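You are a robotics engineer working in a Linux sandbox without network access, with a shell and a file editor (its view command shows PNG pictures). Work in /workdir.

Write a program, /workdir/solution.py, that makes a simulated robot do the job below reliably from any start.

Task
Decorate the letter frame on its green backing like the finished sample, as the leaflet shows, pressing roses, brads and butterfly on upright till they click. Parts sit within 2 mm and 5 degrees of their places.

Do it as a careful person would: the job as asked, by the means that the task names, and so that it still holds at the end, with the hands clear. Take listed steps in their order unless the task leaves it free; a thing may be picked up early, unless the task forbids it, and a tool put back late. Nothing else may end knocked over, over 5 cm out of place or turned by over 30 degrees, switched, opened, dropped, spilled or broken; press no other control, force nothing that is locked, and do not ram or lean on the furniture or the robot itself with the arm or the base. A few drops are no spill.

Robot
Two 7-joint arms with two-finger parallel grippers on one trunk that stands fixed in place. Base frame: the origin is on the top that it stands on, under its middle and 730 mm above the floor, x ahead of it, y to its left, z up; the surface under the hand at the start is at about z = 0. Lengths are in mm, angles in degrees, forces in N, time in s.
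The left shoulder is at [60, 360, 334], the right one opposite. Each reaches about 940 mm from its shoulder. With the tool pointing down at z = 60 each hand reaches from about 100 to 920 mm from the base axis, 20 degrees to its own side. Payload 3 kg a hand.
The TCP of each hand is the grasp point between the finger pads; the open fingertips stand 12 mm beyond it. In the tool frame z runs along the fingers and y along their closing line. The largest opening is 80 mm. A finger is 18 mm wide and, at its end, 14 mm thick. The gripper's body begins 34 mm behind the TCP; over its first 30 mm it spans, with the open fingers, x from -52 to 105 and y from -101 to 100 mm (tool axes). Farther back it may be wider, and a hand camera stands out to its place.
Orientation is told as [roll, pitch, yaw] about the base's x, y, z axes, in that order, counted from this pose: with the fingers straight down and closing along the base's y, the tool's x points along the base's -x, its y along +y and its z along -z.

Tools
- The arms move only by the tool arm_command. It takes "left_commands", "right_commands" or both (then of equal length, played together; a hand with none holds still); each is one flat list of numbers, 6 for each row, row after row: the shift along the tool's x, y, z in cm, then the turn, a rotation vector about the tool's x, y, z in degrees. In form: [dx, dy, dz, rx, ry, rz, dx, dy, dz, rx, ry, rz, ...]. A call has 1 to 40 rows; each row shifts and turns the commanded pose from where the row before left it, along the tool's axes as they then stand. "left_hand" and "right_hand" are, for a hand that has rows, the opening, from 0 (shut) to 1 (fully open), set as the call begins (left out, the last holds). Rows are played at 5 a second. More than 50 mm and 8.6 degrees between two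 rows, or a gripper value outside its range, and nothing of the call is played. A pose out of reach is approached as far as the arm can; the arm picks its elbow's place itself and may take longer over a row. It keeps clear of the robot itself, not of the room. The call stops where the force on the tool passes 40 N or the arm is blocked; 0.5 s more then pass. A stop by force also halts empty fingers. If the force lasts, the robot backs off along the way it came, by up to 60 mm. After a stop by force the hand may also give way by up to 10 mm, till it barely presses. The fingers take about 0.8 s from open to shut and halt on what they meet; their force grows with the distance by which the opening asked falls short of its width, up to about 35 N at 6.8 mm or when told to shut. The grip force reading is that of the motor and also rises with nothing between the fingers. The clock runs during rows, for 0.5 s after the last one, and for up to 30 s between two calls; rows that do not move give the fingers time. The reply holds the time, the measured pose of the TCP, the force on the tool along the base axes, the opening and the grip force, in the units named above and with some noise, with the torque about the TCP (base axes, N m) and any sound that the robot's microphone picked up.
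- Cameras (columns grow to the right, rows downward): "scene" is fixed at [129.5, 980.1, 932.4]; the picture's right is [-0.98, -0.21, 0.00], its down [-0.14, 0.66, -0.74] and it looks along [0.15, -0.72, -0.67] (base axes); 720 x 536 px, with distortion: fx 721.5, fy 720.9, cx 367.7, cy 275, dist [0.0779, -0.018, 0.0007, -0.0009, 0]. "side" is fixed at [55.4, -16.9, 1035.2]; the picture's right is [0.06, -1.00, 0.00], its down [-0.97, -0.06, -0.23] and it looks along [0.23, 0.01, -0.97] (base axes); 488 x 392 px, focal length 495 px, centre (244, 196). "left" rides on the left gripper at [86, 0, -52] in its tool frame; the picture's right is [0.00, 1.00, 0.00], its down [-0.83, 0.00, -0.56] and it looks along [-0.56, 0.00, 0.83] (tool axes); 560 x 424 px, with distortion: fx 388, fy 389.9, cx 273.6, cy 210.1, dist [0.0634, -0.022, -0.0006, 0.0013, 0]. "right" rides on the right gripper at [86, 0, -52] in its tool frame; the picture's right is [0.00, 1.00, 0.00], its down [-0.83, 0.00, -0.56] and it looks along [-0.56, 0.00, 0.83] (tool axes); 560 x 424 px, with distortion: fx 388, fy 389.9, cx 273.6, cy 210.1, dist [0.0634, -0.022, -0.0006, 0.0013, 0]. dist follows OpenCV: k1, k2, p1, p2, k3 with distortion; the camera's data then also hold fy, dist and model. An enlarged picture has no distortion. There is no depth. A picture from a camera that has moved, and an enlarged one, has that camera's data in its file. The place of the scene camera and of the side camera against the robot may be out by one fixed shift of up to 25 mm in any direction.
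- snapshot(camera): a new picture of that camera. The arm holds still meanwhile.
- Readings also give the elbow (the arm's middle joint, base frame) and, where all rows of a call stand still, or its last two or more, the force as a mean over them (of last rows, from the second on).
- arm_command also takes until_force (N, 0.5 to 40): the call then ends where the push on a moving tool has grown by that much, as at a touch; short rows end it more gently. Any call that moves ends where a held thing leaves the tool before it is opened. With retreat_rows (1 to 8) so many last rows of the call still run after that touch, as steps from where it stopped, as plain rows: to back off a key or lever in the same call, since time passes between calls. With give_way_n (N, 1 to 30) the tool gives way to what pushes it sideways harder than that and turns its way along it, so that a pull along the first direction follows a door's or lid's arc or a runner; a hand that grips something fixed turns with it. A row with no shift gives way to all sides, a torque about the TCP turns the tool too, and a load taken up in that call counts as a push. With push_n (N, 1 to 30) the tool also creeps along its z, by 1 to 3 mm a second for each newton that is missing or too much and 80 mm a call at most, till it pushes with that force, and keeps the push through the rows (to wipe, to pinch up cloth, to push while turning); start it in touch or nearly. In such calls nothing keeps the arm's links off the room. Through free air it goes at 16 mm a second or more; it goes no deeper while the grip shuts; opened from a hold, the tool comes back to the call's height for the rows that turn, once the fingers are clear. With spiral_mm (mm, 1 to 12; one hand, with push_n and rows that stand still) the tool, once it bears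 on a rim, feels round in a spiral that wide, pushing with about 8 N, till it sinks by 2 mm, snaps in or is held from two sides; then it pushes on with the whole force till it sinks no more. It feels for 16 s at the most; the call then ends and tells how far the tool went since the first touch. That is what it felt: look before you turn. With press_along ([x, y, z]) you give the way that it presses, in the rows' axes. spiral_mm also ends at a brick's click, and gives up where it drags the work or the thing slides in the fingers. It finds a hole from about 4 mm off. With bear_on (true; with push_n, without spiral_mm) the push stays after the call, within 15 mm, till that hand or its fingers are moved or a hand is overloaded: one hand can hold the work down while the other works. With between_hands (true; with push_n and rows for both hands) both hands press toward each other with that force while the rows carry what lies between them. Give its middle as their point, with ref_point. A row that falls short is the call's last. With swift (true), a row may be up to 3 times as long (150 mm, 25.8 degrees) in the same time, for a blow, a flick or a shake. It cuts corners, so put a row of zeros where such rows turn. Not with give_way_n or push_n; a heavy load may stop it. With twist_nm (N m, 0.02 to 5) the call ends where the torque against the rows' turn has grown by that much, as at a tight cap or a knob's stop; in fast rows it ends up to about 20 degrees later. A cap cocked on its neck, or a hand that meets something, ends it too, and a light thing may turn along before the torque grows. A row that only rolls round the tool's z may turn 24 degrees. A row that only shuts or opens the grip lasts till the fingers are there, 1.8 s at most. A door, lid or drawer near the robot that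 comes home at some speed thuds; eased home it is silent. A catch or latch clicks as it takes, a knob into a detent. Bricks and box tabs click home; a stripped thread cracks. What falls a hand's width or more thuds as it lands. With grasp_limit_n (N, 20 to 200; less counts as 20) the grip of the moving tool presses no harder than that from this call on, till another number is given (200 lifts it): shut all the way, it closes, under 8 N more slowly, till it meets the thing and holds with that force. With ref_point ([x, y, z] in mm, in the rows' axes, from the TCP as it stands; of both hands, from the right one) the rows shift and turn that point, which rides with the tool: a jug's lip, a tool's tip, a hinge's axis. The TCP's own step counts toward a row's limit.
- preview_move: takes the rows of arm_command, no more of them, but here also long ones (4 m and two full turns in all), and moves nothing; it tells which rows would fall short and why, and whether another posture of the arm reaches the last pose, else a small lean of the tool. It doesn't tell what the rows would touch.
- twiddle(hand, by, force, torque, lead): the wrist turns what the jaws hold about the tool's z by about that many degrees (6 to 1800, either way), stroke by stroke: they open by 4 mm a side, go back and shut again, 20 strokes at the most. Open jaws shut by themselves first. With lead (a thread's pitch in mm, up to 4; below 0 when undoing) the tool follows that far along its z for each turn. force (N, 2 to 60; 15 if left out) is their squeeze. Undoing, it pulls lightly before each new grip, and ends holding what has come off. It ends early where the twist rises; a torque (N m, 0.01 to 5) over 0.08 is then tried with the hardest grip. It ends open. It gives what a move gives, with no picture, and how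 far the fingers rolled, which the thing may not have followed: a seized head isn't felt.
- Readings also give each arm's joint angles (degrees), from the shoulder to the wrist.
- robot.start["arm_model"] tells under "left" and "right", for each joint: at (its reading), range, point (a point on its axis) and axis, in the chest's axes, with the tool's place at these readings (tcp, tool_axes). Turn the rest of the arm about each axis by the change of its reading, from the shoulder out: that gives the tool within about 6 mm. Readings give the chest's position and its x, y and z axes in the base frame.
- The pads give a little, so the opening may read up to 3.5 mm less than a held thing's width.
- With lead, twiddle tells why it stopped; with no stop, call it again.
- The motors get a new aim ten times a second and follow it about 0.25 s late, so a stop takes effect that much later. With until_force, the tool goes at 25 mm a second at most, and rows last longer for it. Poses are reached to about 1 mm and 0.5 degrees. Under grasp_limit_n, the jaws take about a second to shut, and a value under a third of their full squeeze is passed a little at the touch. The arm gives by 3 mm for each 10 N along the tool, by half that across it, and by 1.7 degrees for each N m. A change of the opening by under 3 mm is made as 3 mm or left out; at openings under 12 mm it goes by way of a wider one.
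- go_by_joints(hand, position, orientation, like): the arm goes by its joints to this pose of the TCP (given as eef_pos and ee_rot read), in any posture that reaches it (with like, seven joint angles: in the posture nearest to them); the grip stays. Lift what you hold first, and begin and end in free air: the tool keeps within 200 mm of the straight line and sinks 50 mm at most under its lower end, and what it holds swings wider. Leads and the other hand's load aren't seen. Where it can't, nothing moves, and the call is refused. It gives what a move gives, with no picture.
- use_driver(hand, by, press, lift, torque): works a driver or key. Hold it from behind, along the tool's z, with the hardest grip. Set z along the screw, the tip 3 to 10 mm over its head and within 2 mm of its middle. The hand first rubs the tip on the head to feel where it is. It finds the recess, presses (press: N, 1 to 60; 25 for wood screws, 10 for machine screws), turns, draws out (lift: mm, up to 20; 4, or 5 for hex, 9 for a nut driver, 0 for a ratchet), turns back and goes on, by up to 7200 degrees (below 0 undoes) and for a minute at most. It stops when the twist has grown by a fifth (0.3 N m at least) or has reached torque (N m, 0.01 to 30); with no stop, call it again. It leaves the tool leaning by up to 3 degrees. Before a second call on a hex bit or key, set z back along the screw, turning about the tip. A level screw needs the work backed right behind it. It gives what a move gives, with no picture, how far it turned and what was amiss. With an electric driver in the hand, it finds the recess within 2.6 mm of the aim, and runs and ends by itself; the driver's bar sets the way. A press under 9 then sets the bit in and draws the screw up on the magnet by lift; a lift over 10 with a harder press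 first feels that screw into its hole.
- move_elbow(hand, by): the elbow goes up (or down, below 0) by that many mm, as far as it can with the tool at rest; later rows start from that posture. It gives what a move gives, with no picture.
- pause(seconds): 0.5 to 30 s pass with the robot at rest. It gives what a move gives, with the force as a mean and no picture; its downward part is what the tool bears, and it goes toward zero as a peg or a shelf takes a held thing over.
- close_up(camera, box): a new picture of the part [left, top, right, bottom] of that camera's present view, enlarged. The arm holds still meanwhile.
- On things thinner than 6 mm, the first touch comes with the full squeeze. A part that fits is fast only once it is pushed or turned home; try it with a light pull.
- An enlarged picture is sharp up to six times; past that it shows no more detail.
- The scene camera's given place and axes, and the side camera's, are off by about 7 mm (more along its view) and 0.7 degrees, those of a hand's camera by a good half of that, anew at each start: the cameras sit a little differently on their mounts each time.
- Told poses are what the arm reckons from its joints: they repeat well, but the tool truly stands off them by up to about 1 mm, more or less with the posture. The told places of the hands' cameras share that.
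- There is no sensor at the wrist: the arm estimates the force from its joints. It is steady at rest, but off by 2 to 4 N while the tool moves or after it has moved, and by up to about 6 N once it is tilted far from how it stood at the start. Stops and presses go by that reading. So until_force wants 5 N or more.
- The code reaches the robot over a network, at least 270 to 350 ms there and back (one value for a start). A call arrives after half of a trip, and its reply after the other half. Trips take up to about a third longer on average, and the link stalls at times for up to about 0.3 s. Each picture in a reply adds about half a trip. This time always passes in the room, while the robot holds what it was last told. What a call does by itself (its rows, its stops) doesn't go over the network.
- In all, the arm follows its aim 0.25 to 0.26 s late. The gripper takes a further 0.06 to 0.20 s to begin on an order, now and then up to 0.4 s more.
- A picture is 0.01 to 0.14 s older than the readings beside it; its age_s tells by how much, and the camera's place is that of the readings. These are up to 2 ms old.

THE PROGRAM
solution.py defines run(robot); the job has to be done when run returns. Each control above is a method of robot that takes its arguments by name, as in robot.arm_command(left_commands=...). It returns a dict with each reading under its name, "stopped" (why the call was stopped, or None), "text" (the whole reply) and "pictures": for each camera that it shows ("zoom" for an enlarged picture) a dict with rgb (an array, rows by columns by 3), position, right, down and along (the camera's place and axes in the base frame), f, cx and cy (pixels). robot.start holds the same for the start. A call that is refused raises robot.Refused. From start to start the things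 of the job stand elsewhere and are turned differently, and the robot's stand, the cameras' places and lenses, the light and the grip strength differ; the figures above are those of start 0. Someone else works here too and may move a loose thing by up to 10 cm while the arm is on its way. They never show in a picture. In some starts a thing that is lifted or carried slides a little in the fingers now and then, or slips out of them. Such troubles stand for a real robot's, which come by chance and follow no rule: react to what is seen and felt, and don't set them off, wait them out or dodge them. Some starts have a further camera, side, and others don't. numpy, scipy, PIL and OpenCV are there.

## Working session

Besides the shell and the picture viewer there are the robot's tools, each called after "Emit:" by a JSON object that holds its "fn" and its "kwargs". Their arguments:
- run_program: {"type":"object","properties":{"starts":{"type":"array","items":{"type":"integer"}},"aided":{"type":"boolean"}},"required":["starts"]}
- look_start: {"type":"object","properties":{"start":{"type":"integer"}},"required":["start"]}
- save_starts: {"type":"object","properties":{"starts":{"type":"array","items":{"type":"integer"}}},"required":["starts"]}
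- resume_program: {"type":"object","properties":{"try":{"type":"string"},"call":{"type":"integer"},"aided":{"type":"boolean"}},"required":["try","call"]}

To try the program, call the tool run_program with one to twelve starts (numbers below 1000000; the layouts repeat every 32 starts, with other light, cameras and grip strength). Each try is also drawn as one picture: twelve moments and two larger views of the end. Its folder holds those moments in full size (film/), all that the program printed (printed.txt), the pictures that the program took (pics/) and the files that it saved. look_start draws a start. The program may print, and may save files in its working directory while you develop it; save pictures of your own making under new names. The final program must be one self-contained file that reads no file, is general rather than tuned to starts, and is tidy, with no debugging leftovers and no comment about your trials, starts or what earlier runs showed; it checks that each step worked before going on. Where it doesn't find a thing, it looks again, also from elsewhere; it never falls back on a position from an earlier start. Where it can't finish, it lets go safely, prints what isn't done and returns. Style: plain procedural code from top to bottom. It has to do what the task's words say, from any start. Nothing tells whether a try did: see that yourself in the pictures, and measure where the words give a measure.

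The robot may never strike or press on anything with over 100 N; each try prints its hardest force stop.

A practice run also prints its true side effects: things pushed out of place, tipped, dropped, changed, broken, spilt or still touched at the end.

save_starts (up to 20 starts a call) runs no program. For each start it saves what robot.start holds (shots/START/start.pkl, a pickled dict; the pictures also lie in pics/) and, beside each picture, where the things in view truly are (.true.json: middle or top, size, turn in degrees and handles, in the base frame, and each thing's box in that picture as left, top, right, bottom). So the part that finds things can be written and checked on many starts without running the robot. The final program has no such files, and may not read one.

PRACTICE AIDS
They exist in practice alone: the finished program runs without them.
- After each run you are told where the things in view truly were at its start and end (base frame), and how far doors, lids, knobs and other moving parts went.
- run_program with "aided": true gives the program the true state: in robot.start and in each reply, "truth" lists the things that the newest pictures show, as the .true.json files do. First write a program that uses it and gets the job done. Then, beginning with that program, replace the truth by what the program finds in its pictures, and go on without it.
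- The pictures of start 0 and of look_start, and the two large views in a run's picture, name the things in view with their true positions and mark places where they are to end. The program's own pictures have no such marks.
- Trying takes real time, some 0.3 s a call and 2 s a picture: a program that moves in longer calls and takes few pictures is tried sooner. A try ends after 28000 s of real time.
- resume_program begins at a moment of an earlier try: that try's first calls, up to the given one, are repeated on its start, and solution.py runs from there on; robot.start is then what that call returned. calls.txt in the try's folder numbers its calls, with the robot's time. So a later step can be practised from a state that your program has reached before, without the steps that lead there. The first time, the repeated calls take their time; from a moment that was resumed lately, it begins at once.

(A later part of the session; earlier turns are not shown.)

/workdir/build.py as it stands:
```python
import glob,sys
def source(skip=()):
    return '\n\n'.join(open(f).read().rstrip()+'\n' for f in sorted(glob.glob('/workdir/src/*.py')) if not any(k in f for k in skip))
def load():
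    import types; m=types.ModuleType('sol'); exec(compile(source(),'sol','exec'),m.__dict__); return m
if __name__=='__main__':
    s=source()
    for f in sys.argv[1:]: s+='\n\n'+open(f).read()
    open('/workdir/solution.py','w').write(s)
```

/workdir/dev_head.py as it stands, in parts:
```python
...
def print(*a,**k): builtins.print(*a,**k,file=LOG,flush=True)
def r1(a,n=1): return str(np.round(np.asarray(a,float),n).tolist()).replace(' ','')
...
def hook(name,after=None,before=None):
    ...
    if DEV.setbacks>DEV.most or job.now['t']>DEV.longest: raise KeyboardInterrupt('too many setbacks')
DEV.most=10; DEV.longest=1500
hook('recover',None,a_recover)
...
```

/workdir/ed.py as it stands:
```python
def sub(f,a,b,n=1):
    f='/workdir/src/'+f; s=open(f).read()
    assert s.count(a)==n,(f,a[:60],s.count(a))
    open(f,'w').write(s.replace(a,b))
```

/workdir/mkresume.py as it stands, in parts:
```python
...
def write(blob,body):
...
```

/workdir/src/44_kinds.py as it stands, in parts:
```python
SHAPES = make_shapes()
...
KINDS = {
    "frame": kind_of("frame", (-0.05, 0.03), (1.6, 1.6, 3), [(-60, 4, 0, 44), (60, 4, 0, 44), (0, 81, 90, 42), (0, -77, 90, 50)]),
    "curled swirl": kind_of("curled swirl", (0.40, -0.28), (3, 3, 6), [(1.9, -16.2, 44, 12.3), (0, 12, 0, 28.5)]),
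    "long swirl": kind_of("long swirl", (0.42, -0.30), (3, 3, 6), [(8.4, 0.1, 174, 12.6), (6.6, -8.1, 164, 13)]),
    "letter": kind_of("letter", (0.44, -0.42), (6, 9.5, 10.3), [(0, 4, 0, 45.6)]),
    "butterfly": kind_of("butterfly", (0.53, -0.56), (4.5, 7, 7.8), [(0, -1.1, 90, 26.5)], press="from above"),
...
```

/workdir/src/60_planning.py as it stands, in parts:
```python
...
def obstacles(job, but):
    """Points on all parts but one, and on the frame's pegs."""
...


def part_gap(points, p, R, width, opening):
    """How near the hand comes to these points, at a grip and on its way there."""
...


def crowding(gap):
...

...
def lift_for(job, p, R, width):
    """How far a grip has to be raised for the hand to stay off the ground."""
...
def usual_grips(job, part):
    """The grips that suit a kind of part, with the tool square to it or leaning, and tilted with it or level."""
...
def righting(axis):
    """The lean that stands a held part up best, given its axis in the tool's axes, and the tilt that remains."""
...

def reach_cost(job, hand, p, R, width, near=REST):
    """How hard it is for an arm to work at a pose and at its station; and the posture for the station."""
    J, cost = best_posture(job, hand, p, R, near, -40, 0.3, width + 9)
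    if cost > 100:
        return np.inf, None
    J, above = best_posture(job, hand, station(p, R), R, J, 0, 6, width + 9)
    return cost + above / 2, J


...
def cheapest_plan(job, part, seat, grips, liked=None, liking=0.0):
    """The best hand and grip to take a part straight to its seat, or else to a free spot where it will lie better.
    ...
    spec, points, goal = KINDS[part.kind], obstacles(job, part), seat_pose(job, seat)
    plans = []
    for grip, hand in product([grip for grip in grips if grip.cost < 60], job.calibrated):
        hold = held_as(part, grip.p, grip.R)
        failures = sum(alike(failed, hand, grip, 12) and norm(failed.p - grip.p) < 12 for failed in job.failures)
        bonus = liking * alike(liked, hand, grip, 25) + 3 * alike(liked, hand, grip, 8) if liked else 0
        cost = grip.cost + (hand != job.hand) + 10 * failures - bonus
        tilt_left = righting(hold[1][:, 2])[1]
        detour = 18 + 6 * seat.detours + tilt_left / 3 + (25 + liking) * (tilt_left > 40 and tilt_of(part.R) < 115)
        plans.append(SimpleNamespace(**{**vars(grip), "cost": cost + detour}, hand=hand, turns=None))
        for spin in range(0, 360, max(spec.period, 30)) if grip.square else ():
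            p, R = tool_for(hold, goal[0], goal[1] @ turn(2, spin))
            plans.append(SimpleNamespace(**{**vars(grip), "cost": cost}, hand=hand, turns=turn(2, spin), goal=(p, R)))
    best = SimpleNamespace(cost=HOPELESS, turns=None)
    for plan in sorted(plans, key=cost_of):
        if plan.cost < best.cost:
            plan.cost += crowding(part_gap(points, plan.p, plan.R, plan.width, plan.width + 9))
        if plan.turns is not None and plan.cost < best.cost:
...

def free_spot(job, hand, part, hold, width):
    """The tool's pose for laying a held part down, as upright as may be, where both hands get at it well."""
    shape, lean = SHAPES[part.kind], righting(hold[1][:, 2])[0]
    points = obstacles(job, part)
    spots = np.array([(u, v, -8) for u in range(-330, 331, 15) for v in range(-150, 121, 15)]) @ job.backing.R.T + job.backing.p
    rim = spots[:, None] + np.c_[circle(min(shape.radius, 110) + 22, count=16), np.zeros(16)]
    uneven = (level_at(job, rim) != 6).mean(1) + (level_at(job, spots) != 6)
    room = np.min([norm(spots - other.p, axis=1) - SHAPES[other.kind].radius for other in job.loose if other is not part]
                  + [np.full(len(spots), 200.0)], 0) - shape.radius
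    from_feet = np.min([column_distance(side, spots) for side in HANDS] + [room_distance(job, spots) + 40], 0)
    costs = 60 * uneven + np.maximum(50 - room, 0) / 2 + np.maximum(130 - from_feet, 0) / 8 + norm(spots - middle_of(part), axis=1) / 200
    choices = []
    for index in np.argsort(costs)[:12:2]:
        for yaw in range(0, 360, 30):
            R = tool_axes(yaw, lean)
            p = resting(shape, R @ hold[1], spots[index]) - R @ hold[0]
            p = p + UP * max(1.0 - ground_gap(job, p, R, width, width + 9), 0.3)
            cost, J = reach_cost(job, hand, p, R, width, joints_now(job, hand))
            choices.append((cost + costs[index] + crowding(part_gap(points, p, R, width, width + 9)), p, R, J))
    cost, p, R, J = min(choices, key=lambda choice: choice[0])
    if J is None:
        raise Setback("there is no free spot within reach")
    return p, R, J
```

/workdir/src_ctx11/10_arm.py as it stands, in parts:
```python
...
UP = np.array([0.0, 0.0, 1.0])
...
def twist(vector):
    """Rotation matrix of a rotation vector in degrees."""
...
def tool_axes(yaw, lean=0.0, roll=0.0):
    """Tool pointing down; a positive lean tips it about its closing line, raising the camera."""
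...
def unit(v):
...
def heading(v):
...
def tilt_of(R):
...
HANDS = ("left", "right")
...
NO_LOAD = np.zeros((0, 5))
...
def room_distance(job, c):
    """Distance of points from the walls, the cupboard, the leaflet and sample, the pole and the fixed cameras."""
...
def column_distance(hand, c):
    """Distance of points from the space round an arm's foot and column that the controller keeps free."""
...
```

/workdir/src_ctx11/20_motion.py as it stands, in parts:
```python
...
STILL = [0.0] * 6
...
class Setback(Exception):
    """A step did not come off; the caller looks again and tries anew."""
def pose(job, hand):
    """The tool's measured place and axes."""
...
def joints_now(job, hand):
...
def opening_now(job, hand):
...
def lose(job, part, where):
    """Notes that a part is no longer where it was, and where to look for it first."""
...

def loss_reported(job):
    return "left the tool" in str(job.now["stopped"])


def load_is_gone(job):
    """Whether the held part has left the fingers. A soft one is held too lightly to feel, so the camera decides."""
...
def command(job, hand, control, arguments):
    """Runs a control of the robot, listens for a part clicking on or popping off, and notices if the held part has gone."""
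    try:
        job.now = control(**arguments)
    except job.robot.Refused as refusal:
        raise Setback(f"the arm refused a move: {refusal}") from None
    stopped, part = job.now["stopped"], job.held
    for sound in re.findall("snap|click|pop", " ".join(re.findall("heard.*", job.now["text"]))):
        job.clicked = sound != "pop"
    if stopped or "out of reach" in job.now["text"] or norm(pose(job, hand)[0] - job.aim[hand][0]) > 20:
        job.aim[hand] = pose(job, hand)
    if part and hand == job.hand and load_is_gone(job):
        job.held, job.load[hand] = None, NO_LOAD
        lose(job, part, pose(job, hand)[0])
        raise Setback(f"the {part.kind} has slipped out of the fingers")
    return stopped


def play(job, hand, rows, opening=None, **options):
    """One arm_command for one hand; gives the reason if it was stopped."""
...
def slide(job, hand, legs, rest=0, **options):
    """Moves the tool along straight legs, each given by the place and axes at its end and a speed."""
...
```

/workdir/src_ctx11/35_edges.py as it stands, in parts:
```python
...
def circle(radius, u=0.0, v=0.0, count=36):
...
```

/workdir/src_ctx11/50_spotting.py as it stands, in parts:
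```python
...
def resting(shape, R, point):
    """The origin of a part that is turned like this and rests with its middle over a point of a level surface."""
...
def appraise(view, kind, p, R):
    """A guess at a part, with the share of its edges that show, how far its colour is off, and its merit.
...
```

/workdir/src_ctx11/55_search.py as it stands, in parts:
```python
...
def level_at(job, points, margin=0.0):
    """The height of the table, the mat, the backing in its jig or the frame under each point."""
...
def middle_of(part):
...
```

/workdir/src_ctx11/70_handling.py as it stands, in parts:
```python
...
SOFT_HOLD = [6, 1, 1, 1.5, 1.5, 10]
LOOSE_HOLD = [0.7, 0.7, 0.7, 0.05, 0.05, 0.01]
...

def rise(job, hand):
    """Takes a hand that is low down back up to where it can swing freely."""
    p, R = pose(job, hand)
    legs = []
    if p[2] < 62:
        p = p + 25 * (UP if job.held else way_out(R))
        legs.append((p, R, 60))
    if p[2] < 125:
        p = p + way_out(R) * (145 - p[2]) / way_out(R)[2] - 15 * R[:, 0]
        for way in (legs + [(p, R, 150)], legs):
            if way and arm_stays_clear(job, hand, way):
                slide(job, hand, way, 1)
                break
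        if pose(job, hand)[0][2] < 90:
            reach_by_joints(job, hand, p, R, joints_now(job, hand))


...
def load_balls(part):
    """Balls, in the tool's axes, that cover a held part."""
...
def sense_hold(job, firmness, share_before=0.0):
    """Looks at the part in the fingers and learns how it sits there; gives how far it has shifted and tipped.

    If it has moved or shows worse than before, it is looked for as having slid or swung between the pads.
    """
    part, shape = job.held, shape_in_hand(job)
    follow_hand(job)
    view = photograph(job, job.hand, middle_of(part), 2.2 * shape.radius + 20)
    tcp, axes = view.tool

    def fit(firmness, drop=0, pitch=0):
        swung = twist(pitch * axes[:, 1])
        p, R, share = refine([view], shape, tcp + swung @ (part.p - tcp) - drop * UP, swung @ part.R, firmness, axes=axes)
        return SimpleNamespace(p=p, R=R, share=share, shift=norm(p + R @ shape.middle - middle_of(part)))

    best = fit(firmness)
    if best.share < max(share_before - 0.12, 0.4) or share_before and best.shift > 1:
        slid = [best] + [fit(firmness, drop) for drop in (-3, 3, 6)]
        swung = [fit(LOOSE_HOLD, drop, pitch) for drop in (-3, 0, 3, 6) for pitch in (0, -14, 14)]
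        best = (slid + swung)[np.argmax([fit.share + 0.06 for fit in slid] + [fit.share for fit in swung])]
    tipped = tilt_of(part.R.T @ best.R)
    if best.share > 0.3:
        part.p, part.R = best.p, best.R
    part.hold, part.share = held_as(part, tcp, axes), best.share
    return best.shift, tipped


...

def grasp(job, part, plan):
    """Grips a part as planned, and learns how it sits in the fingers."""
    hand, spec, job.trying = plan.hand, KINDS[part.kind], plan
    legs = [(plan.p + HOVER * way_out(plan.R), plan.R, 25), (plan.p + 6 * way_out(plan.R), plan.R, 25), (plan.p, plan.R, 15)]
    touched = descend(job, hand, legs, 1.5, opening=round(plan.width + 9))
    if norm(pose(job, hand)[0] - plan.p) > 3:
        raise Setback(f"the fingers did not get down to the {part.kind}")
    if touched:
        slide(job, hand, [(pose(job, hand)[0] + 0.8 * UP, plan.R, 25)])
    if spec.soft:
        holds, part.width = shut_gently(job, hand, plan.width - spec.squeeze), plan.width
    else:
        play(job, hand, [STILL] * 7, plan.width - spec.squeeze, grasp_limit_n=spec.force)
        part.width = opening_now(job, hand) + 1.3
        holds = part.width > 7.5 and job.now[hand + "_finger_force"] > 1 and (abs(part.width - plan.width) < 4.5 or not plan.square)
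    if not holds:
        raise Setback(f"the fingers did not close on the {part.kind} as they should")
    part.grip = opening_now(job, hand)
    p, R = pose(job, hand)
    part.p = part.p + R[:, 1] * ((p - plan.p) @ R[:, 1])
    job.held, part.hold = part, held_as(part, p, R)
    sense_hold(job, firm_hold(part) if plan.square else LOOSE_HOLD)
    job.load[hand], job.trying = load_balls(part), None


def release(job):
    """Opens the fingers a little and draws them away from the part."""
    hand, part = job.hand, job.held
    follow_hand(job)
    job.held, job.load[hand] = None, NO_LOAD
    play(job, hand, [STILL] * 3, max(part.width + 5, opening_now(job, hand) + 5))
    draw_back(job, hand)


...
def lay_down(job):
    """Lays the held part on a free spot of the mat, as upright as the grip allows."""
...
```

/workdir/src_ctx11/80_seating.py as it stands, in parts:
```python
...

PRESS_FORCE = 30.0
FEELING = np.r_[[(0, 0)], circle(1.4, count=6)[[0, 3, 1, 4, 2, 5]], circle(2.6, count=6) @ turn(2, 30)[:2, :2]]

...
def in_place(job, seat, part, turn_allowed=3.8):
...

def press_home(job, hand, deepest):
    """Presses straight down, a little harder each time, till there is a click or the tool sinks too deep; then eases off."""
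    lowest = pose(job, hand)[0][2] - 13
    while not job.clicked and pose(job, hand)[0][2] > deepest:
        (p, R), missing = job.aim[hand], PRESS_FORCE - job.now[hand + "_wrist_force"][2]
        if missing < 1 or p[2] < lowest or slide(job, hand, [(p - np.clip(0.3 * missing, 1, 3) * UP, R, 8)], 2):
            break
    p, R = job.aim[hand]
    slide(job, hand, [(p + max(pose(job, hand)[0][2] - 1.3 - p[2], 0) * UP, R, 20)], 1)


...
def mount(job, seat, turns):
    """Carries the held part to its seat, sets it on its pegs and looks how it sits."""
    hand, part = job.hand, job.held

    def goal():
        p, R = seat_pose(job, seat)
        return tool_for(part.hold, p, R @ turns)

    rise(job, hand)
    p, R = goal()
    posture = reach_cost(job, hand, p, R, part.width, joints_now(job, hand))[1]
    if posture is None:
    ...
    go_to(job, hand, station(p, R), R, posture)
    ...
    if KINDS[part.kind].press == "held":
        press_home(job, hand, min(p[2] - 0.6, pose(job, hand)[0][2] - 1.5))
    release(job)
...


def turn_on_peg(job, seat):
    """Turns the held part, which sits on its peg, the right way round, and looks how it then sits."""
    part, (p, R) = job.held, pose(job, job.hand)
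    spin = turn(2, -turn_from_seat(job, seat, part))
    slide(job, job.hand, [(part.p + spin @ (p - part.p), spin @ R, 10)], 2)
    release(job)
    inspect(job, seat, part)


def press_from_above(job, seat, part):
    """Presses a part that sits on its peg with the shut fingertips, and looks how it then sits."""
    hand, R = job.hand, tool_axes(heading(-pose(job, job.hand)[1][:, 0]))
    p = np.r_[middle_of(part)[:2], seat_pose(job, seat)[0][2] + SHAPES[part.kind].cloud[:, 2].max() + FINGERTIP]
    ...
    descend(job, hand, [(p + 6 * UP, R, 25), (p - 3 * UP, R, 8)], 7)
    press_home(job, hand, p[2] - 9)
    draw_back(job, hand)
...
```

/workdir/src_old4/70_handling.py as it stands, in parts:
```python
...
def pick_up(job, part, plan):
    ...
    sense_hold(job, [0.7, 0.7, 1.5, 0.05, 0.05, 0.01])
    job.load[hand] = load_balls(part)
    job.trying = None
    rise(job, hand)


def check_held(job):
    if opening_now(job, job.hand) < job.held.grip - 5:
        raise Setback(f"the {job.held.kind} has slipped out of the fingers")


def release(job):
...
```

```bash
cd /workdir && python3 - <<'E'
from ed import sub
sub('20_motion.py','''def loss_reported(job):''','''def give_up_load(job):
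    """Notes that the held part has left the fingers."""
    part, job.held, job.load[job.hand] = job.held, None, NO_LOAD
    lose(job, part, pose(job, job.hand)[0])
    raise Setback(f"the {part.kind} has slipped out of the fingers")


def loss_reported(job):''')
sub('20_motion.py','''    stopped, part = job.now["stopped"], job.held
''','''    stopped = job.now["stopped"]
''')
sub('20_motion.py','''    if part and hand == job.hand and load_is_gone(job):
        job.held, job.load[hand] = None, NO_LOAD
        lose(job, part, pose(job, hand)[0])
        raise Setback(f"the {part.kind} has slipped out of the fingers")
''','''    if job.held and hand == job.hand and load_is_gone(job):
        give_up_load(job)
''')
sub('70_handling.py','''    tipped = tilt_of(part.R.T @ best.R)
''','''    if KINDS[part.kind].soft and best.share < 0.45 and appraise(view, part.kind, part.p, part.R).off > 0.35:
        give_up_load(job)
    tipped = tilt_of(part.R.T @ best.R)
''')
sub('70_handling.py','''    else:
        play(job, hand, [STILL] * 7, plan.width - spec.squeeze, grasp_limit_n=spec.force)
        part.width = opening_now(job, hand) + 1.3
        holds = part.width > 7.5 and job.now[hand + "_finger_force"] > 1 and (abs(part.width - plan.width) < 4.5 or not plan.square)
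''','''    else:
        holds = (plan.square or spec.waist or shut_firmly(job, hand, plan.width - 7.5, spec.force, plan.width)) and shut_firmly(
            job, hand, plan.width - spec.squeeze, spec.force, None if spec.waist and not plan.square else plan.width)
        part.width = opening_now(job, hand) + 1.3
''')
sub('70_handling.py','''def grasp(job, part, plan):''','''def shut_firmly(job, hand, opening, force, width):
    """Shuts the fingers; tells whether they have met something, and something of this width if one is given."""
    play(job, hand, [STILL] * 7, opening, grasp_limit_n=force)
    met = opening_now(job, hand) + 1.3
    return met > 7.5 and job.now[hand + "_finger_force"] > 1 and (width is None or abs(met - width) < 4.5)


def grasp(job, part, plan):''')
sub('70_handling.py','''    job.load[hand], job.trying = load_balls(part), None
''','''    job.load[hand] = load_balls(part)


def lift_off(job):
    """Lifts the gripped part. A soft one is held too lightly to feel, so a look has to tell whether it came along."""
    rise(job, job.hand)
    if KINDS[job.held.kind].soft:
        sense_hold(job, SOFT_HOLD, job.held.share)
    job.trying = None
''')
sub('70_handling.py','''    hand, part = job.hand, job.held
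    rise(job, hand)
    play(job, hand, [STILL])
    sense_hold(job, LOOSE_HOLD, part.share)
    p, R, posture = free_spot(job, hand, part, part.hold, part.width)
''','''    hand, part = job.hand, job.held
    play(job, hand, [STILL])
    sense_hold(job, LOOSE_HOLD, part.share)
    p, R, posture = way_to_lay_down(job, hand, part)
''')
sub('80_seating.py','''    rise(job, hand)
    p, R = goal()
    posture''','''    p, R = goal()
    posture''')
sub('90_run.py','''            turn_on_peg(job, seat)
        elif plan.turns is None:
            seat.detours += 1
            lay_down(job)
            return False
        else:
            mount(job, seat, plan.turns)
    if clicks and not job.clicked and part.share > 0.3 and in_place(job, seat, part):
        press_from_above(job, seat, part)
''','''            turn_on_peg(job, seat)
        else:
            lift_off(job)
            if plan.turns is None:
                seat.detours += 1
                lay_down(job)
                return False
            mount(job, seat, plan.turns)
    for _ in range(2):
        if clicks and not job.clicked and part.share > 0.3 and in_place(job, seat, part):
            press_from_above(job, seat, part)
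''')
sub('80_seating.py','''PRESS_FORCE = 30.0
''','')
sub('80_seating.py','''def press_home(job, hand, deepest):
    """Presses straight down, a little harder each time, till there is a click or the tool sinks too deep; then eases off."""
    lowest = pose(job, hand)[0][2] - 13
    while not job.clicked and pose(job, hand)[0][2] > deepest:
        (p, R), missing = job.aim[hand], PRESS_FORCE - job.now[hand + "_wrist_force"][2]
        if missing < 1 or p[2] < lowest or slide(job, hand, [(p - np.clip(0.3 * missing, 1, 3) * UP, R, 8)], 2):
            break
    p, R = job.aim[hand]
    slide(job, hand, [(p + max(pose(job, hand)[0][2] - 1.3 - p[2], 0) * UP, R, 20)], 1)
''','''def press_home(job, hand, deepest, hardest):
    """Presses straight down, a little harder each time, till there is a click or the tool sinks too deep; then eases off.

    The arm bends aside under load, so its aim follows the sideways force that builds up.
    """
    (start, R), first = job.aim[hand], job.now[hand + "_wrist_force"]
    while not job.clicked and pose(job, hand)[0][2] > deepest:
        p, force = job.aim[hand][0], job.now[hand + "_wrist_force"]
        step = np.r_[0.12 * np.subtract(force, first)[:2], -np.clip(0.3 * (hardest - force[2]), 1, 3)]
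        if force[2] > hardest - 1 or norm(force) > 36 or norm(p + step - pose(job, hand)[0]) > 19 or slide(job, hand, [(p + step, R, 8)], 2):
            break
    slide(job, hand, [(np.r_[start[:2], max(pose(job, hand)[0][2] - 1.3, job.aim[hand][0][2])], R, 20)], 1)
''')
sub('80_seating.py','press_home(job, hand, min(p[2] - 0.6, pose(job, hand)[0][2] - 1.5))','press_home(job, hand, min(p[2] - 0.6, pose(job, hand)[0][2] - 1.5), 30)')
sub('80_seating.py','press_home(job, hand, p[2] - 9)','press_home(job, hand, p[2] - 9, 36)')
s=open('src/60_planning.py').read()
a=s.index('def free_spot')
s=s[:a]+'''def free_spots(job, part):
    """A few spots, well apart, where a part would lie on the mat with room round it."""
    shape = SHAPES[part.kind]
    spots = np.array([(u, v, -8) for u in range(-330, 331, 15) for v in range(-150, 121, 15)]) @ job.backing.R.T + job.backing.p
    rim = spots[:, None] + np.c_[circle(min(shape.radius, 110) + 22, count=16), np.zeros(16)]
    uneven = (level_at(job, rim) != 6).mean(1) + (level_at(job, spots) != 6)
    room = np.min([norm(spots - other.p, axis=1) - SHAPES[other.kind].radius for other in job.loose if other is not part]
                  + [np.full(len(spots), 200.0)], 0) - shape.radius
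    leeway = np.min([column_distance(side, spots) - 50 for side in HANDS] + [room_distance(job, spots) + 40], 0)
    costs = 60 * uneven + np.maximum(50 - room, 0) / 2 + np.maximum(130 - leeway, 0) / 12 + norm(spots - middle_of(part), axis=1) / 200
    for _ in range(6):
        index = costs.argmin()
        yield spots[index], costs[index]
        costs = costs + 100 * (norm(spots - spots[index], axis=1) < 50)


def prospect(job, part, spot, R):
    """The cost of taking a part on to its seat once it has been let go over a spot, turned like this."""
    seat = next(seat for seat in job.seats if seat.kind == part.kind and not seat.part)
    R = twist(unit(np.cross(UP, R[:, 2])) * (resting_tilt(part.kind, tilt_of(R)) - tilt_of(R))) @ R
    part.p, part.R = resting(SHAPES[part.kind], R, spot), R
    return cheapest_plan(job, part, seat, usual_grips(job, part)).cost


def way_to_lay_down(job, hand, part):
    """The tool's pose and the posture for laying the held part down, as upright as may be, and handy for the next grip."""
    shape, lean, width = SHAPES[part.kind], righting(part.hold[1][:, 2])[0], part.width
    points, ways = obstacles(job, part), []
    for (spot, cost), yaw in product(list(free_spots(job, part)), range(0, 360, 30)):
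        R = tool_axes(yaw, lean)
        p = resting(shape, R @ part.hold[1], spot) - R @ part.hold[0]
        p = p + UP * (lift_for(job, p, R, width) + 0.3)
        reach, posture = reach_cost(job, hand, p, R, width, joints_now(job, hand))
        cost += reach + crowding(part_gap(points, p, R, width, width + 9))
        ways.append(SimpleNamespace(p=p, R=R, posture=posture, spot=spot, cost=cost))
    best = SimpleNamespace(cost=np.inf)
    for way in sorted(ways, key=cost_of)[:20]:
        if way.cost + 4 < best.cost:
            way.cost += prospect(job, part, way.spot, way.R @ part.hold[1])
            best = min(best, way, key=cost_of)
    if best.cost == np.inf:
        raise Setback("there is no free spot within reach")
    return best.p, best.R, best.posture
'''
s=s.replace('''def reach_cost(''','''def resting_tilt(kind, tilt):
    """The tilt at which a part comes to rest when it is let go at this one."""
    return min([rest for rest in KINDS[kind].tipped if rest > 35 and tilt > 40], key=lambda rest: abs(rest - tilt - 15), default=0)


def reach_cost(''')
s=s.replace('''        detour = 18 + 6 * seat.detours + tilt_left / 3 + (25 + liking) * (tilt_left > 40 and tilt_of(part.R) < 115)
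''','''        in_vain = resting_tilt(part.kind, tilt_left) > max(tilt_of(part.R) - 20, 0)
        detour = 18 + 6 * seat.detours + tilt_left / 3 + (25 + liking) * in_vain
''')
open('src/60_planning.py','w').write(s)
E
cat mock.py | head -120
```

```text
# offline smoke test: kinematic fake robot with crude pictures.  python3 mock.py layout seed trouble
import sys,os,json,time,types
import t7
from t7 import *
class Refused(Exception): pass
def colour(t,g): return tuple(float(np.clip(v,0,255)) for v in (g*np.exp(t[0]),g,g*np.exp(t[1])))
GREY={'frame':130,'letter':70,'butterfly':60,'collar':140,'pearl':200,'brass brad':130,'steel brad':150,'teal rose':80,'pink rose':120,'cream rose':180}
class Fake:
    Refused=Refused
    def __init__(s,layout,seed,trouble):
        np.random.seed(seed); s.rng=np.random.default_rng(seed); s.trouble=trouble
        s.w=mkjob(layout); s.things=s.w.loose; s.t=0; s.deep=0
        s.things.append(SimpleNamespace(kind='pearl',p=np.array([300.,s.w.backing.p[1]+135,6]),R=np.eye(3)))
        s.J={h:np.array([5.,-5,0,125,0,55,5]) for h in HANDS}; s.o={h:80. for h in HANDS}; s.held=None; s.force=0
        s.pose={h:tuple(a[0,7] for a in link_frames(h,s.J[h])) for h in HANDS}
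        s.start=s.reply(); s.start['pictures']={h:dict(f=388.,cx=273.6,cy=210.1) for h in HANDS}; s.start['pictures']['scene']=dict(position=np.array([130,980,930.]))
    def reply(s,stop=None,text=''):
        r=dict(t=round(s.t,1),stopped=stop,text=text+(stop or ''))
        for h in HANDS:
            p,R=s.pose[h]; r.update({h+'_eef_pos':p.round(2).tolist(),h+'_ee_rot':Rotation.from_matrix(R@DOWN).as_euler('xyz',degrees=True).round(2).tolist(),h+'_opening':round(s.o[h],1),h+'_finger_force':s.force if s.held else 0,h+'_joint angles':s.J[h].tolist(),h+'_wrist_force':[0,0,3*s.deep]})
        return r
    def set(s,h,p,R,like=None):
        J=postures(h,p,R,3)
        if len(J): s.J[h]=J[np.argmin(norm(J-(s.J[h] if like is None else like),axis=1))]
        s.pose[h]=(p,R)
        if s.held and s.held[0]==h: t=s.held[1]; t.p,t.R=p+R@t.hold[0],R@t.hold[1]
    def support(s,t):
        q=backing_axes(s.w,t.p); fr=[u for u in s.things if u.kind=='frame'][0]; z=float(level_at(s.w,t.p[None])[0])
        if t is not fr and t.kind!='letter' and norm(fr.p-s.w.backing.p)<5 and within(q,164,204) and not within(q,76,112,0,4): z=22
        for u in s.things:
            if u is not t and u.kind=='collar' and norm(u.p[:2]-t.p[:2])<5: z=u.p[2]+8
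        return z
    def fall(s,t):
        tl=tilt_of(t.R); m=middle_of(t)
        if tl<45 or not KINDS[t.kind].waist: t.R=levelled(t.R)
        t.p=resting(SHAPES[t.kind],t.R,np.r_[m[:2],s.support(t)]); s.held=None
    def mishap(s,h):
        if s.held and s.held[0]==h and s.pose[h][0][2]>70:
            t=s.held[1]; x=s.rng.uniform()
            if x<.03*s.trouble: print('  MOCK drop',t.kind); s.fall(t); s.o[h]=s.want; return 'stopped in row 1: the held thing left the tool'
            if x<.08*s.trouble: print('  MOCK slide',t.kind); t.hold=(t.hold[0]+[0,0,s.rng.uniform(1,5)],turn(1,s.rng.uniform(-9,9))@t.hold[1]); s.set(h,*s.pose[h])
    def go_by_joints(s,hand,position,orientation,like):
        if s.rng.uniform()<.02*s.trouble: raise Refused('no way')
        s.t+=2.3; s.set(hand,np.array(position),Rotation.from_euler('xyz',orientation,degrees=True).as_matrix()@DOWN,np.array(like))
        if not s.held and s.rng.uniform()<.03*s.trouble:
            t=min(s.things,key=lambda t:norm(t.p-position)); p=t.p+np.r_[s.rng.uniform(-60,60,2),0]
            if not on_work(s.w,t.p) and not within(backing_axes(s.w,p),260,300) and 200<p[0]<470 and t.kind!='frame' and all(norm(u.p-p)>SHAPES[u.kind].radius+SHAPES[t.kind].radius for u in s.things if u is not t): print('  MOCK moved',t.kind); t.p=p; s.fall(t)
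        return s.reply(s.mishap(hand))
    def arm_command(s,**a):
        h='left' if 'left_commands' in a else 'right'; rows=np.reshape(a[h+'_commands'],(-1,6)); assert len(rows)<=40; s.t+=.2*len(rows)+.9; text=''
        assert (norm(rows[:,:3],axis=1)<=5).all() and (norm(rows[:,3:],axis=1)<=8.6).all()
        if h+'_hand' in a:
            o=a[h+'_hand']*80; p,R=s.pose[h]
            if s.held and o>s.o[h]+2: s.fall(s.held[1])
            elif o<s.o[h]:
                for t in sorted(s.things,key=lambda t:(t.kind=='frame',norm(middle_of(t)-p))):
                    sh=SHAPES[t.kind]; q=(np.r_[sh.cloud,sh.top[:,:3]]@t.R.T+t.p-p)@R; q=q[(abs(q[:,0])<9)&(q[:,2]<12)&(abs(q[:,1])<s.o[h]/2+1)]
                    if len(q) and np.ptp(q[:,1])>o:
                        t.p=t.p-R[:,1]*(q[:,1].min()+q[:,1].max())/2; t.hold=held_as(t,p,R); s.held=(h,t); s.want=o; s.force=4 if o else 20
                        o=o+1.2 if t.kind in('collar','cream rose') else {'teal rose':22.4,'pink rose':30.8}.get(t.kind,np.ptp(q[:,1])-1.2); break
            s.o[h]=o
        if len(rows)>2 and not rows[-2:].any() and 0<rows[:,2].sum()<.31 and 'until_force' not in a and s.pose[h][0][2]<80:
            s.deep+=rows[:,2].sum()*10; s.ease=1
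            return s.reply(None,'heard: snap\n' if s.rng.uniform()>.6+.1*s.trouble else '')
        if s.deep and s.ease: s.deep=0; return s.reply()
        for r in rows:
            p,R=s.pose[h]; s.set(h,p+R@r[:3]*10,R@twist(r[3:]))
            if s.held and 'until_force' in a:
                t=s.held[1]; d=s.support(t)-(SHAPES[t.kind].cloud@t.R[2]).min()-t.p[2]
                if d>.5: s.set(h,s.pose[h][0]+d*UP,s.pose[h][1]); return s.reply('stopped by touch')
        return s.reply(s.mishap(h),text)
    def close_up(s,camera,box):
        s.t+=.5; p,R=s.pose[camera]; A=CAMERA_AXES@R.T; k=560/(box[2]-box[0]); assert box[0]>=0 and box[1]>=0 and box[2]<=560 and box[3]<=424
        v=SimpleNamespace(position=p+R@CAMERA_PLACE,axes=A,f=388*k,centre=(np.array([273.6,210.1])-box[:2])*k)
        q=backing_axes(s.w,on_level(v,PIXELS,6)); im=np.zeros((420,560,3),np.float32); im[:]=(190,175,150); im[within(q,720,320,0,-20)]=(150,60,85)
        q=backing_axes(s.w,on_level(v,PIXELS,14)); im[within(q,179.7,219.7)]=(130,150,60); im[within(q,84,120,0,4)]=colour(ORANGE_TINT,125); im=np.uint8(im)
        for t in sorted(s.things,key=lambda t:(t.kind!='frame',t.p[2]//5,-norm(t.p-v.position))):
            sh=SHAPES[t.kind]; pts=sh.cloud@t.R.T+t.p
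            if ((pts-v.position)@A[2]).min()<3: continue
            g=GREY.get(t.kind,80); paint(im,sh,project(v,pts),colour(KINDS[t.kind].tint,g)); f=unit(v.position-t.p)@t.R[:,2]
            L=carried(sh.top if f>.3 else sh.under if f<-.15 else sh.top[:0],t.p,t.R)
            for a,b in zip(project(v,L[:,:3]-.6*L[:,3:]),project(v,L[:,:3]+.6*L[:,3:])): cv2.line(im,np.int32(a*16).tolist(),np.int32(b*16).tolist(),colour(KINDS[t.kind].tint,g*.6),1,cv2.LINE_AA,4)
        im=np.uint8(np.clip(cv2.GaussianBlur(im,(0,0),.7)+s.rng.normal(0,2,im.shape),0,255))
        return dict(pictures=dict(zoom=dict(rgb=im,f=v.f,cx=v.centre[0],cy=v.centre[1],right=A[0],down=A[1],along=A[2])))
if __name__=='__main__':
    cv2.setNumThreads(1)
    layout,seed,trouble=int(sys.argv[1]),int(sys.argv[2]),float(sys.argv[3]); r=Fake(layout,seed,trouble)
    src=open('/workdir/solution.py').read(); d=f'/tmp/mock{layout}'; os.system(f'rm -rf {d}'); os.makedirs(d); os.chdir(d)
    m={}; exec(compile(src,'/workdir/solution.py','exec'),m)
    m['calibrate']=lambda views,p,R:(np.zeros(6),(r.w.backing.p.copy(),r.w.backing.R),.9)
    if 'DEV' in m: m['DEV'].most=60; m['DEV'].longest=9000; print=m['print']
    m['run'](r)
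```

```bash
cd /workdir && python3 - <<'E'
from ed import sub
sub('70_handling.py','''        holds = (plan.square or spec.waist or shut_firmly(job, hand, plan.width - 7.5, spec.force, plan.width)) and shut_firmly(
            job, hand, plan.width - spec.squeeze, spec.force, None if spec.waist and not plan.square else plan.width)
        part.width = opening_now(job, hand) + 1.3
''','''        squeeze = spec.squeeze if plan.square or spec.waist else 7.5
        play(job, hand, [STILL] * 7, plan.width - squeeze, grasp_limit_n=spec.force)
        part.width, may_roll = opening_now(job, hand) + 1.3, spec.waist and not plan.square
        holds = part.width > 7.5 and job.now[hand + "_finger_force"] > 1 and (may_roll or abs(part.width - plan.width) < 4.5)
''')
s=open('src/70_handling.py').read()
a=s.index('def shut_firmly'); b=s.index('def grasp(')
open('src/70_handling.py','w').write(s[:a]+s[b:])
E
sed -i 's/DEV.most=10; DEV.longest=1500/DEV.most=9; DEV.longest=2000/' dev_head.py
cat >> dev_head.py <<'E'
hook('way_to_lay_down',lambda r,b,job,hand,part:print('lay',r1(r[0]),'yaw',round(heading(-r[1][:,0])),'lean',round(np.degrees(np.arctan2(r[1][2,0],-r[1][2,2]))),'tilt',round(tilt_of(r[1]@part.hold[1]))))
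E
python3 build.py dev_head.py && (time OMP_NUM_THREADS=1 python3 mock.py 31 1 0 > /tmp/m1 2>&1 & time OMP_NUM_THREADS=1 python3 mock.py 11 1 0 > /tmp/m2 2>&1; wait); cat /tmp/m1 /tmp/m2; grep -E "^SEAT|Setback|^lay|STAGE|Not done|All parts" /tmp/mock31/log.txt | cut -c1-150; grep -E "^SEAT|Setback|^lay|Not done|All parts" /tmp/mock11/log.txt | cut -c1-150
```

```text
SEAT frame [0.0,0.0,0.0] t 105.5 real 22 cpu 22 call 84 OK [0.0,0.0,0.0] yaw -0.0 tilt 0.0 [0.0,0.0,0.0] s0.78 
SEAT curled swirl [-65.0,70.0,8.0] t 136.4 real 24 cpu 24 call 105 OK [0.0,0.0,0.0] yaw 0.0 tilt 0.0 [0.0,0.0,0.0] s0.87 
SEAT long swirl [65.0,-60.0,8.0] t 200.6 real 28 cpu 28 call 149 OK [0.0,0.0,0.0] yaw 0.2 tilt 0.0 [0.0,0.0,0.2] s0.85 
SEAT letter [0.0,0.0,0.0] t 234.2 real 30 cpu 31 call 171 OK [0.0,0.0,0.0] yaw 0.0 tilt 0.0 [0.0,0.0,0.0] s0.79 
plan butterfly right [160.9,212.5,24.9] yaw -15 lean 51 w 26.5 cost 18.6 STAGE
plan butterfly right [158.4,212.3,19.6] yaw -15 lean 49 w 26.5 cost 10.7 STAGE
plan butterfly right [158.4,212.3,19.9] yaw -15 lean 49 w 26.5 cost 4.7 STAGE
lay [354.1,103.2,25.1] yaw -30 lean 52 tilt 2
SEAT butterfly [0.0,81.0,8.0] t 338.9 real 36 cpu 36 call 236 OK [0.0,0.0,0.0] yaw 0.0 tilt 0.0 [0.0,0.0,0.0] s0.80 
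SEAT collar [60.0,40.0,8.0] t 383.2 real 38 cpu 38 call 267 OK [0.0,0.0,0.0] yaw -0.1 tilt 0.0 [0.0,0.0,0.1] s0.88 
SEAT collar [-60.0,-26.0,8.0] t 427.9 real 40 cpu 41 call 298 OK [0.0,0.0,0.0] yaw -0.0 tilt 0.0 [0.0,0.0,0.0] s0.88 
SEAT pearl [70.0,78.0,8.0] t 515.3 real 46 cpu 46 call 362 OK [0.0,0.0,0.0] yaw 0.3 tilt 0.0 [0.0,0.0,0.3] s0.98 
SEAT pearl [47.0,89.0,8.0] t 571.1 real 50 cpu 50 call 404 MISSING 
plan brass brad left [172.0,-221.6,21.0] yaw 24 lean 41 w 17.6 cost 20.4 STAGE
plan brass brad left [174.8,-221.9,23.8] yaw 31 lean 45 w 17.6 cost 10.8 STAGE
plan brass brad left [174.8,-221.9,23.4] yaw 31 lean 45 w 17.6 cost 4.8 STAGE
lay [352.7,-284.3,23.4] yaw 30 lean 45 tilt 0
SEAT brass brad [-20.0,-75.0,8.0] t 645.3 real 55 cpu 55 call 452 OK [0.0,0.0,0.0] yaw -0.1 tilt 0.0 [0.0,0.0,0.1] s0.95 
SEAT steel brad [4.0,-75.0,8.0] t 694.3 real 57 cpu 58 call 484 OK [0.0,0.0,0.0] yaw -0.2 tilt 0.0 [0.0,0.0,0.2] s0.93 
SEAT steel brad [28.0,-75.0,8.0] t 742.5 real 60 cpu 60 call 516 OK [0.0,0.0,0.0] yaw 0.1 tilt 0.0 [0.0,0.0,0.1] s0.93 
plan teal rose left [203.1,-298.4,25.7] yaw 20 lean 53 w 23.6 cost 18.6 STAGE
plan teal rose left [202.4,-298.1,26.2] yaw 16 lean 50 w 23.6 cost 10.7 STAGE
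plan teal rose left [202.0,-298.1,25.7] yaw 16 lean 49 w 23.6 cost 4.7 STAGE
lay [368.1,-329.0,25.7] yaw 30 lean 49 tilt 0
SEAT teal rose [-62.0,21.0,8.0] t 806.6 real 66 cpu 66 call 557 OK [0.0,0.0,0.0] yaw -0.0 tilt 0.0 [0.0,0.0,0.0] s0.91 
plan teal rose left [211.5,-405.8,25.9] yaw 31 lean 52 w 23.6 cost 18.8 STAGE
plan teal rose left [210.3,-405.9,26.5] yaw 27 lean 46 w 23.6 cost 10.8 STAGE
plan teal rose left [209.9,-406.0,25.9] yaw 27 lean 45 w 23.6 cost 4.8 STAGE
lay [353.3,-328.2,25.8] yaw 30 lean 45 tilt 0
SEAT teal rose [63.0,-5.0,8.0] t 872.4 real 71 cpu 72 call 599 OK [0.0,0.0,0.0] yaw 0.0 tilt 0.0 [0.0,0.0,0.0] s0.91 
plan teal rose right [326.5,-475.2,23.2] yaw 60 lean 25 w 23.6 cost 24.3 STAGE
plan teal rose right [326.5,-475.4,23.1] yaw 60 lean 25 w 23.6 cost 15.7 STAGE
plan teal rose right [326.5,-475.3,21.6] yaw 60 lean 25 w 23.6 cost 9.5 STAGE
lay [356.2,-330.2,26.0] yaw 180 lean -22 tilt 12
SEAT teal rose [-55.0,-78.0,8.0] t 954.7 real 76 cpu 76 call 648 OK [0.0,0.0,0.0] yaw -0.0 tilt 0.0 [0.0,0.0,0.0] s0.90 
plan pink rose right [191.5,-458.1,25.6] yaw -30 lean 53 w 32 cost 19.4 STAGE
plan pink rose right [191.5,-458.0,25.6] yaw -29 lean 52 w 32 cost 10.4 STAGE
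plan pink rose right [191.4,-458.0,25.5] yaw -29 lean 52 w 32 cost 4.4 STAGE
lay [365.8,-326.7,25.8] yaw 60 lean 52 tilt 0
SEAT pink rose [60.0,40.0,16.0] t 1036.2 real 82 cpu 83 call 697 OK [0.0,0.0,0.0] yaw -0.1 tilt 0.0 [0.0,0.0,0.1] s0.87 
SEAT cream rose [-60.0,-26.0,16.0] t 1101.0 real 86 cpu 86 call 739 OK [0.0,0.0,0.0] yaw 0.2 tilt 0.0 [0.0,0.0,0.2] s0.85 
Not done: the pearl at [47.0, 89.0] is missing
SEAT frame [0.0,0.0,0.0] t 110.4 real 26 cpu 26 call 87 OK [0.0,0.0,0.0] yaw 0.1 tilt 0.0 [0.0,0.0,0.1] s0.92 
SEAT curled swirl [-65.0,70.0,8.0] t 143.6 real 28 cpu 28 call 109 OK [0.0,0.0,0.0] yaw -0.1 tilt 0.0 [0.0,0.0,0.1] s0.85 
SEAT long swirl [65.0,-60.0,8.0] t 181.4 real 30 cpu 30 call 133 OK [0.0,0.0,0.0] yaw 0.2 tilt 0.0 [0.0,0.0,0.2] s0.84 
SEAT letter [0.0,0.0,0.0] t 214.8 real 32 cpu 32 call 155 OK [0.0,0.0,0.0] yaw 0.0 tilt 0.0 [0.0,0.0,0.0] s0.80 
SEAT butterfly [0.0,81.0,8.0] t 268.4 real 35 cpu 35 call 189 OK [0.0,0.0,0.0] yaw 0.1 tilt 0.0 [0.0,0.0,0.1] s0.80 
SEAT collar [60.0,40.0,8.0] t 312.5 real 37 cpu 37 call 220 OK [0.0,0.0,0.0] yaw -0.1 tilt 0.0 [0.0,0.0,0.1] s0.87 
SEAT collar [-60.0,-26.0,8.0] t 356.8 real 40 cpu 39 call 251 OK [0.0,0.0,0.0] yaw -0.0 tilt 0.0 [0.0,0.0,0.0] s0.88 
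Setback: the pearl is not where it was seen
SEAT pearl [70.0,78.0,8.0] t 504.2 real 55 cpu 54 call 369 OK [0.0,0.0,0.0] yaw 0.2 tilt 0.0 [0.0,0.0,0.2] s0.98 
Setback: the pearl is not where it was seen
Setback: the pearl is not where it was seen
SEAT pearl [47.0,89.0,8.0] t 652.8 real 77 cpu 75 call 499 MISSING 
SEAT brass brad [-20.0,-75.0,8.0] t 703.3 real 80 cpu 78 call 532 OK [0.0,0.0,0.0] yaw -0.1 tilt 0.0 [0.0,0.0,0.1] s0.95 
SEAT steel brad [4.0,-75.0,8.0] t 752.1 real 83 cpu 81 call 564 OK [0.0,0.0,0.0] yaw -0.3 tilt 0.0 [0.0,0.0,0.3] s0.93 
lay [217.4,14.0,33.1] yaw -30 lean 49 tilt 0
SEAT steel brad [28.0,-75.0,8.0] t 841.8 real 90 cpu 88 call 619 OK [0.0,0.0,0.0] yaw -0.1 tilt 0.0 [0.0,0.0,0.1] s0.93 
lay [334.1,-284.0,24.6] yaw 180 lean -22 tilt 0
SEAT teal rose [-62.0,21.0,8.0] t 910.5 real 95 cpu 92 call 662 OK [0.0,0.0,0.0] yaw 0.0 tilt 0.0 [0.0,0.0,0.0] s0.91 
lay [218.3,27.3,29.4] yaw -30 lean 48 tilt 0
SEAT teal rose [63.0,-5.0,8.0] t 999.3 real 99 cpu 97 call 718 OK [0.0,0.0,0.0] yaw -0.0 tilt 0.0 [0.0,0.0,0.0] s0.92 
lay [338.0,-312.4,27.4] yaw 30 lean 52 tilt 36
SEAT teal rose [-55.0,-78.0,8.0] t 1064.9 real 103 cpu 101 call 760 OK [0.0,0.0,0.0] yaw -0.0 tilt 0.0 [0.0,0.0,0.0] s0.91 
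lay [339.5,-297.2,25.9] yaw 30 lean 52 tilt 1
SEAT pink rose [60.0,40.0,16.0] t 1138.2 real 110 cpu 107 call 805 OK [0.0,0.0,0.0] yaw 0.1 tilt 0.0 [0.0,0.0,0.1] s0.86 
SEAT cream rose [-60.0,-26.0,16.0] t 1215.9 real 114 cpu 111 call 856 OK [0.0,0.0,0.0] yaw -0.1 tilt 0.0 [0.0,0.0,0.1] s0.85 
Not done: the pearl at [47.0, 89.0] is missing
real	1m27.369s
user	1m26.259s
sys	0m0.545s

real	1m55.336s
user	3m17.619s
sys	0m1.318s
```

```bash
cd /workdir && python3 - <<'E'
from ed import sub
sub('60_planning.py','''    return min([rest for rest in KINDS[kind].tipped if rest > 35 and tilt > 40], key=lambda rest: abs(rest - tilt - 15), default=0)''','''    topples = tilt > (27 if "rose" in kind else 40)
    return min([rest for rest in KINDS[kind].tipped if topples and rest > 35], key=lambda rest: abs(rest - tilt - 15), default=0)''')
E
grep -E "LOOSE|pearl" /tmp/mock31/log.txt | cut -c1-700 | head -12;  grep -E "pearl" /tmp/mock11/log.txt | cut -c1-200 | head -12; python3 - <<'E'
import json
for s in (11,31):
    for t in json.load(open(f'/workdir/shots/{s}/pics/000_scene.true.json'))['things']:
        if 'pearl' in t['name']: print(s,t)
E
```

```text
ident 10 11 [300.0,24.0,6.0] pearl [300.0,30.5,6.1] yaw -1.3 tilt 5.0 m35 s0.96 o0.02
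LOOSE 5 [('frame', '[335.0,176.0,8.0]', 1, 616), ('steel brad', '[250.0,31.0,6.0]', 1, 49), ('butterfly', '[158.0,215.0,6.0]', 1, 114), ('pearl', '[300.0,31.0,6.0]', 5, 35), ('steel brad', '[211.0,-120.0,6.0]', 4, 51)]
LOOSE 15 [('frame', '[335.0,176.0,8.0]', 1, 616), ('steel brad', '[250.0,31.0,6.0]', 1, 49), ('butterfly', '[158.0,215.0,6.0]', 1, 114), ('pearl', '[300.0,31.0,6.0]', 5, 35), ('steel brad', '[211.0,-120.0,6.0]', 4, 51), ('teal rose', '[321.0,-485.0,8.0]', 58, 68), ('cream rose', '[345.0,-425.0,8.0]', 2, 137), ('curled swirl', '[435.0,-346.0,6.0]', 1, 93), ('pink rose', '[188.0,-456.0,6.0]', 1, 94), ('teal rose', '[199.0,-299.0,6.0]', 3, 85), ('letter', '[415.0,-270.0,6.0]', 0, 175), ('teal rose', '[207.0,-407.0,6.0]', 4, 84), ('collar', '[310.0,-272.0,12.0]', 1, 141), ('brass brad', '[172.0,-223.0,0.0]', 6, 48), ('collar', '[298.0,-341.0,11.0]', 1, 145)]
plan pearl left [299.9,29.1,22.0] yaw -57 lean 4 w 14 cost 2.1 direct
ident 121 1 [300.0,30.0,6.0] pearl [299.9,30.1,6.1] yaw 0.3 tilt 1.7 m34 s0.99 o0.02
plan pearl left [300.2,29.8,22.1] yaw -56 lean 2 w 14 cost -5.9 direct
measure [121, 122] pearl [299.9,30.1,6.0] yaw 0.4 tilt 1.9 s0.99 moved [0.01,0.03,-0.08] [0.4,-0.0,0.1]
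settle pearl [300.0,30.0,6.0] yaw 1.1 tilt 0.0
plan pearl left [300.0,30.0,22.0] yaw -55 lean 0 w 14 cost -11.6 direct
hold 123 pearl shift [0.01,-0.01,0.01] turn [-0.0,0.0,0.0] s0.98 at [0.0,-0.0,16.0] axis [-0.0,-0.0,-1.0]
hold 126 pearl shift [0.0,0.01,-0.0] turn [-0.0,0.0,-0.0] s0.95 at [0.0,-0.0,16.0] axis [-0.0,-0.0,-1.0]
measure [127, 128] pearl [428.6,-175.5,22.1] yaw 58.9 tilt 1.6 s0.99 moved [-0.18,-0.01,0.08] [-0.1,1.5,-1.0]
ident 9 11 [300.0,24.0,6.0] pearl [300.1,30.6,6.1] yaw -1.1 tilt 5.0 m35 s0.95 o0.02
LOOSE 7 [('frame', '[378.0,170.0,11.0]', 1, 698), ('steel brad', '[342.0,26.0,7.0]', 2, 50), ('pearl', '[300.0,31.0,6.0]', 5, 35), ('butterfly', '[217.0,71.0,6.0]', 1, 102), ('brass brad', '[197.0,-59
LOOSE 16 [('frame', '[378.0,170.0,11.0]', 1, 698), ('steel brad', '[342.0,26.0,7.0]', 2, 50), ('pearl', '[300.0,31.0,6.0]', 5, 35), ('butterfly', '[217.0,71.0,6.0]', 1, 102), ('brass brad', '[197.0,-5
ident 102 1 [434.0,-41.0,22.0] pearl [432.5,-45.0,22.3] yaw 10.1 tilt 14.7 m16 s0.62 o0.11
plan pearl right [431.0,-43.0,39.6] yaw -27 lean 31 w 14 cost 53.3 STAGE
Setback: the pearl is not where it was seen
plan pearl right [299.9,29.2,22.0] yaw 33 lean -3 w 14 cost 2.1 direct
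ident 137 1 [300.0,30.0,6.0] pearl [299.9,29.9,6.1] yaw 0.3 tilt 1.8 m35 s0.99 o0.02
plan pearl right [300.2,30.2,22.1] yaw 34 lean 2 w 14 cost -6.0 direct
measure [137, 138] pearl [299.8,29.9,6.1] yaw 0.6 tilt 2.0 s0.99 moved [-0.05,-0.01,0.01] [0.0,0.3,0.3]
settle pearl [300.0,30.0,6.0] yaw 0.1 tilt 0.0
plan pearl right [300.0,30.0,22.0] yaw 34 lean 0 w 14 cost -12.0 direct
11 {'name': 'pearl brad', 'centre': [164.0, 269.0, 8.0], 'size': [14.0, 14.0, 15.0], 'yaw': -150.0, 'tilt': 0, 'foot_top_z': [0.0, 15.0], 'box': [465, 481, 479, 498]}
31 {'name': 'pearl brad', 'centre': [129.0, 9.0, 7.0], 'size': [14.0, 14.0, 15.0], 'yaw': -100.0, 'tilt': 98, 'foot_top_z': [-4.0, 17.0], 'box': [483, 322, 493, 332]}
```

```bash
cd /workdir && python3 build.py dev_head.py
```

```text
(no output)
```

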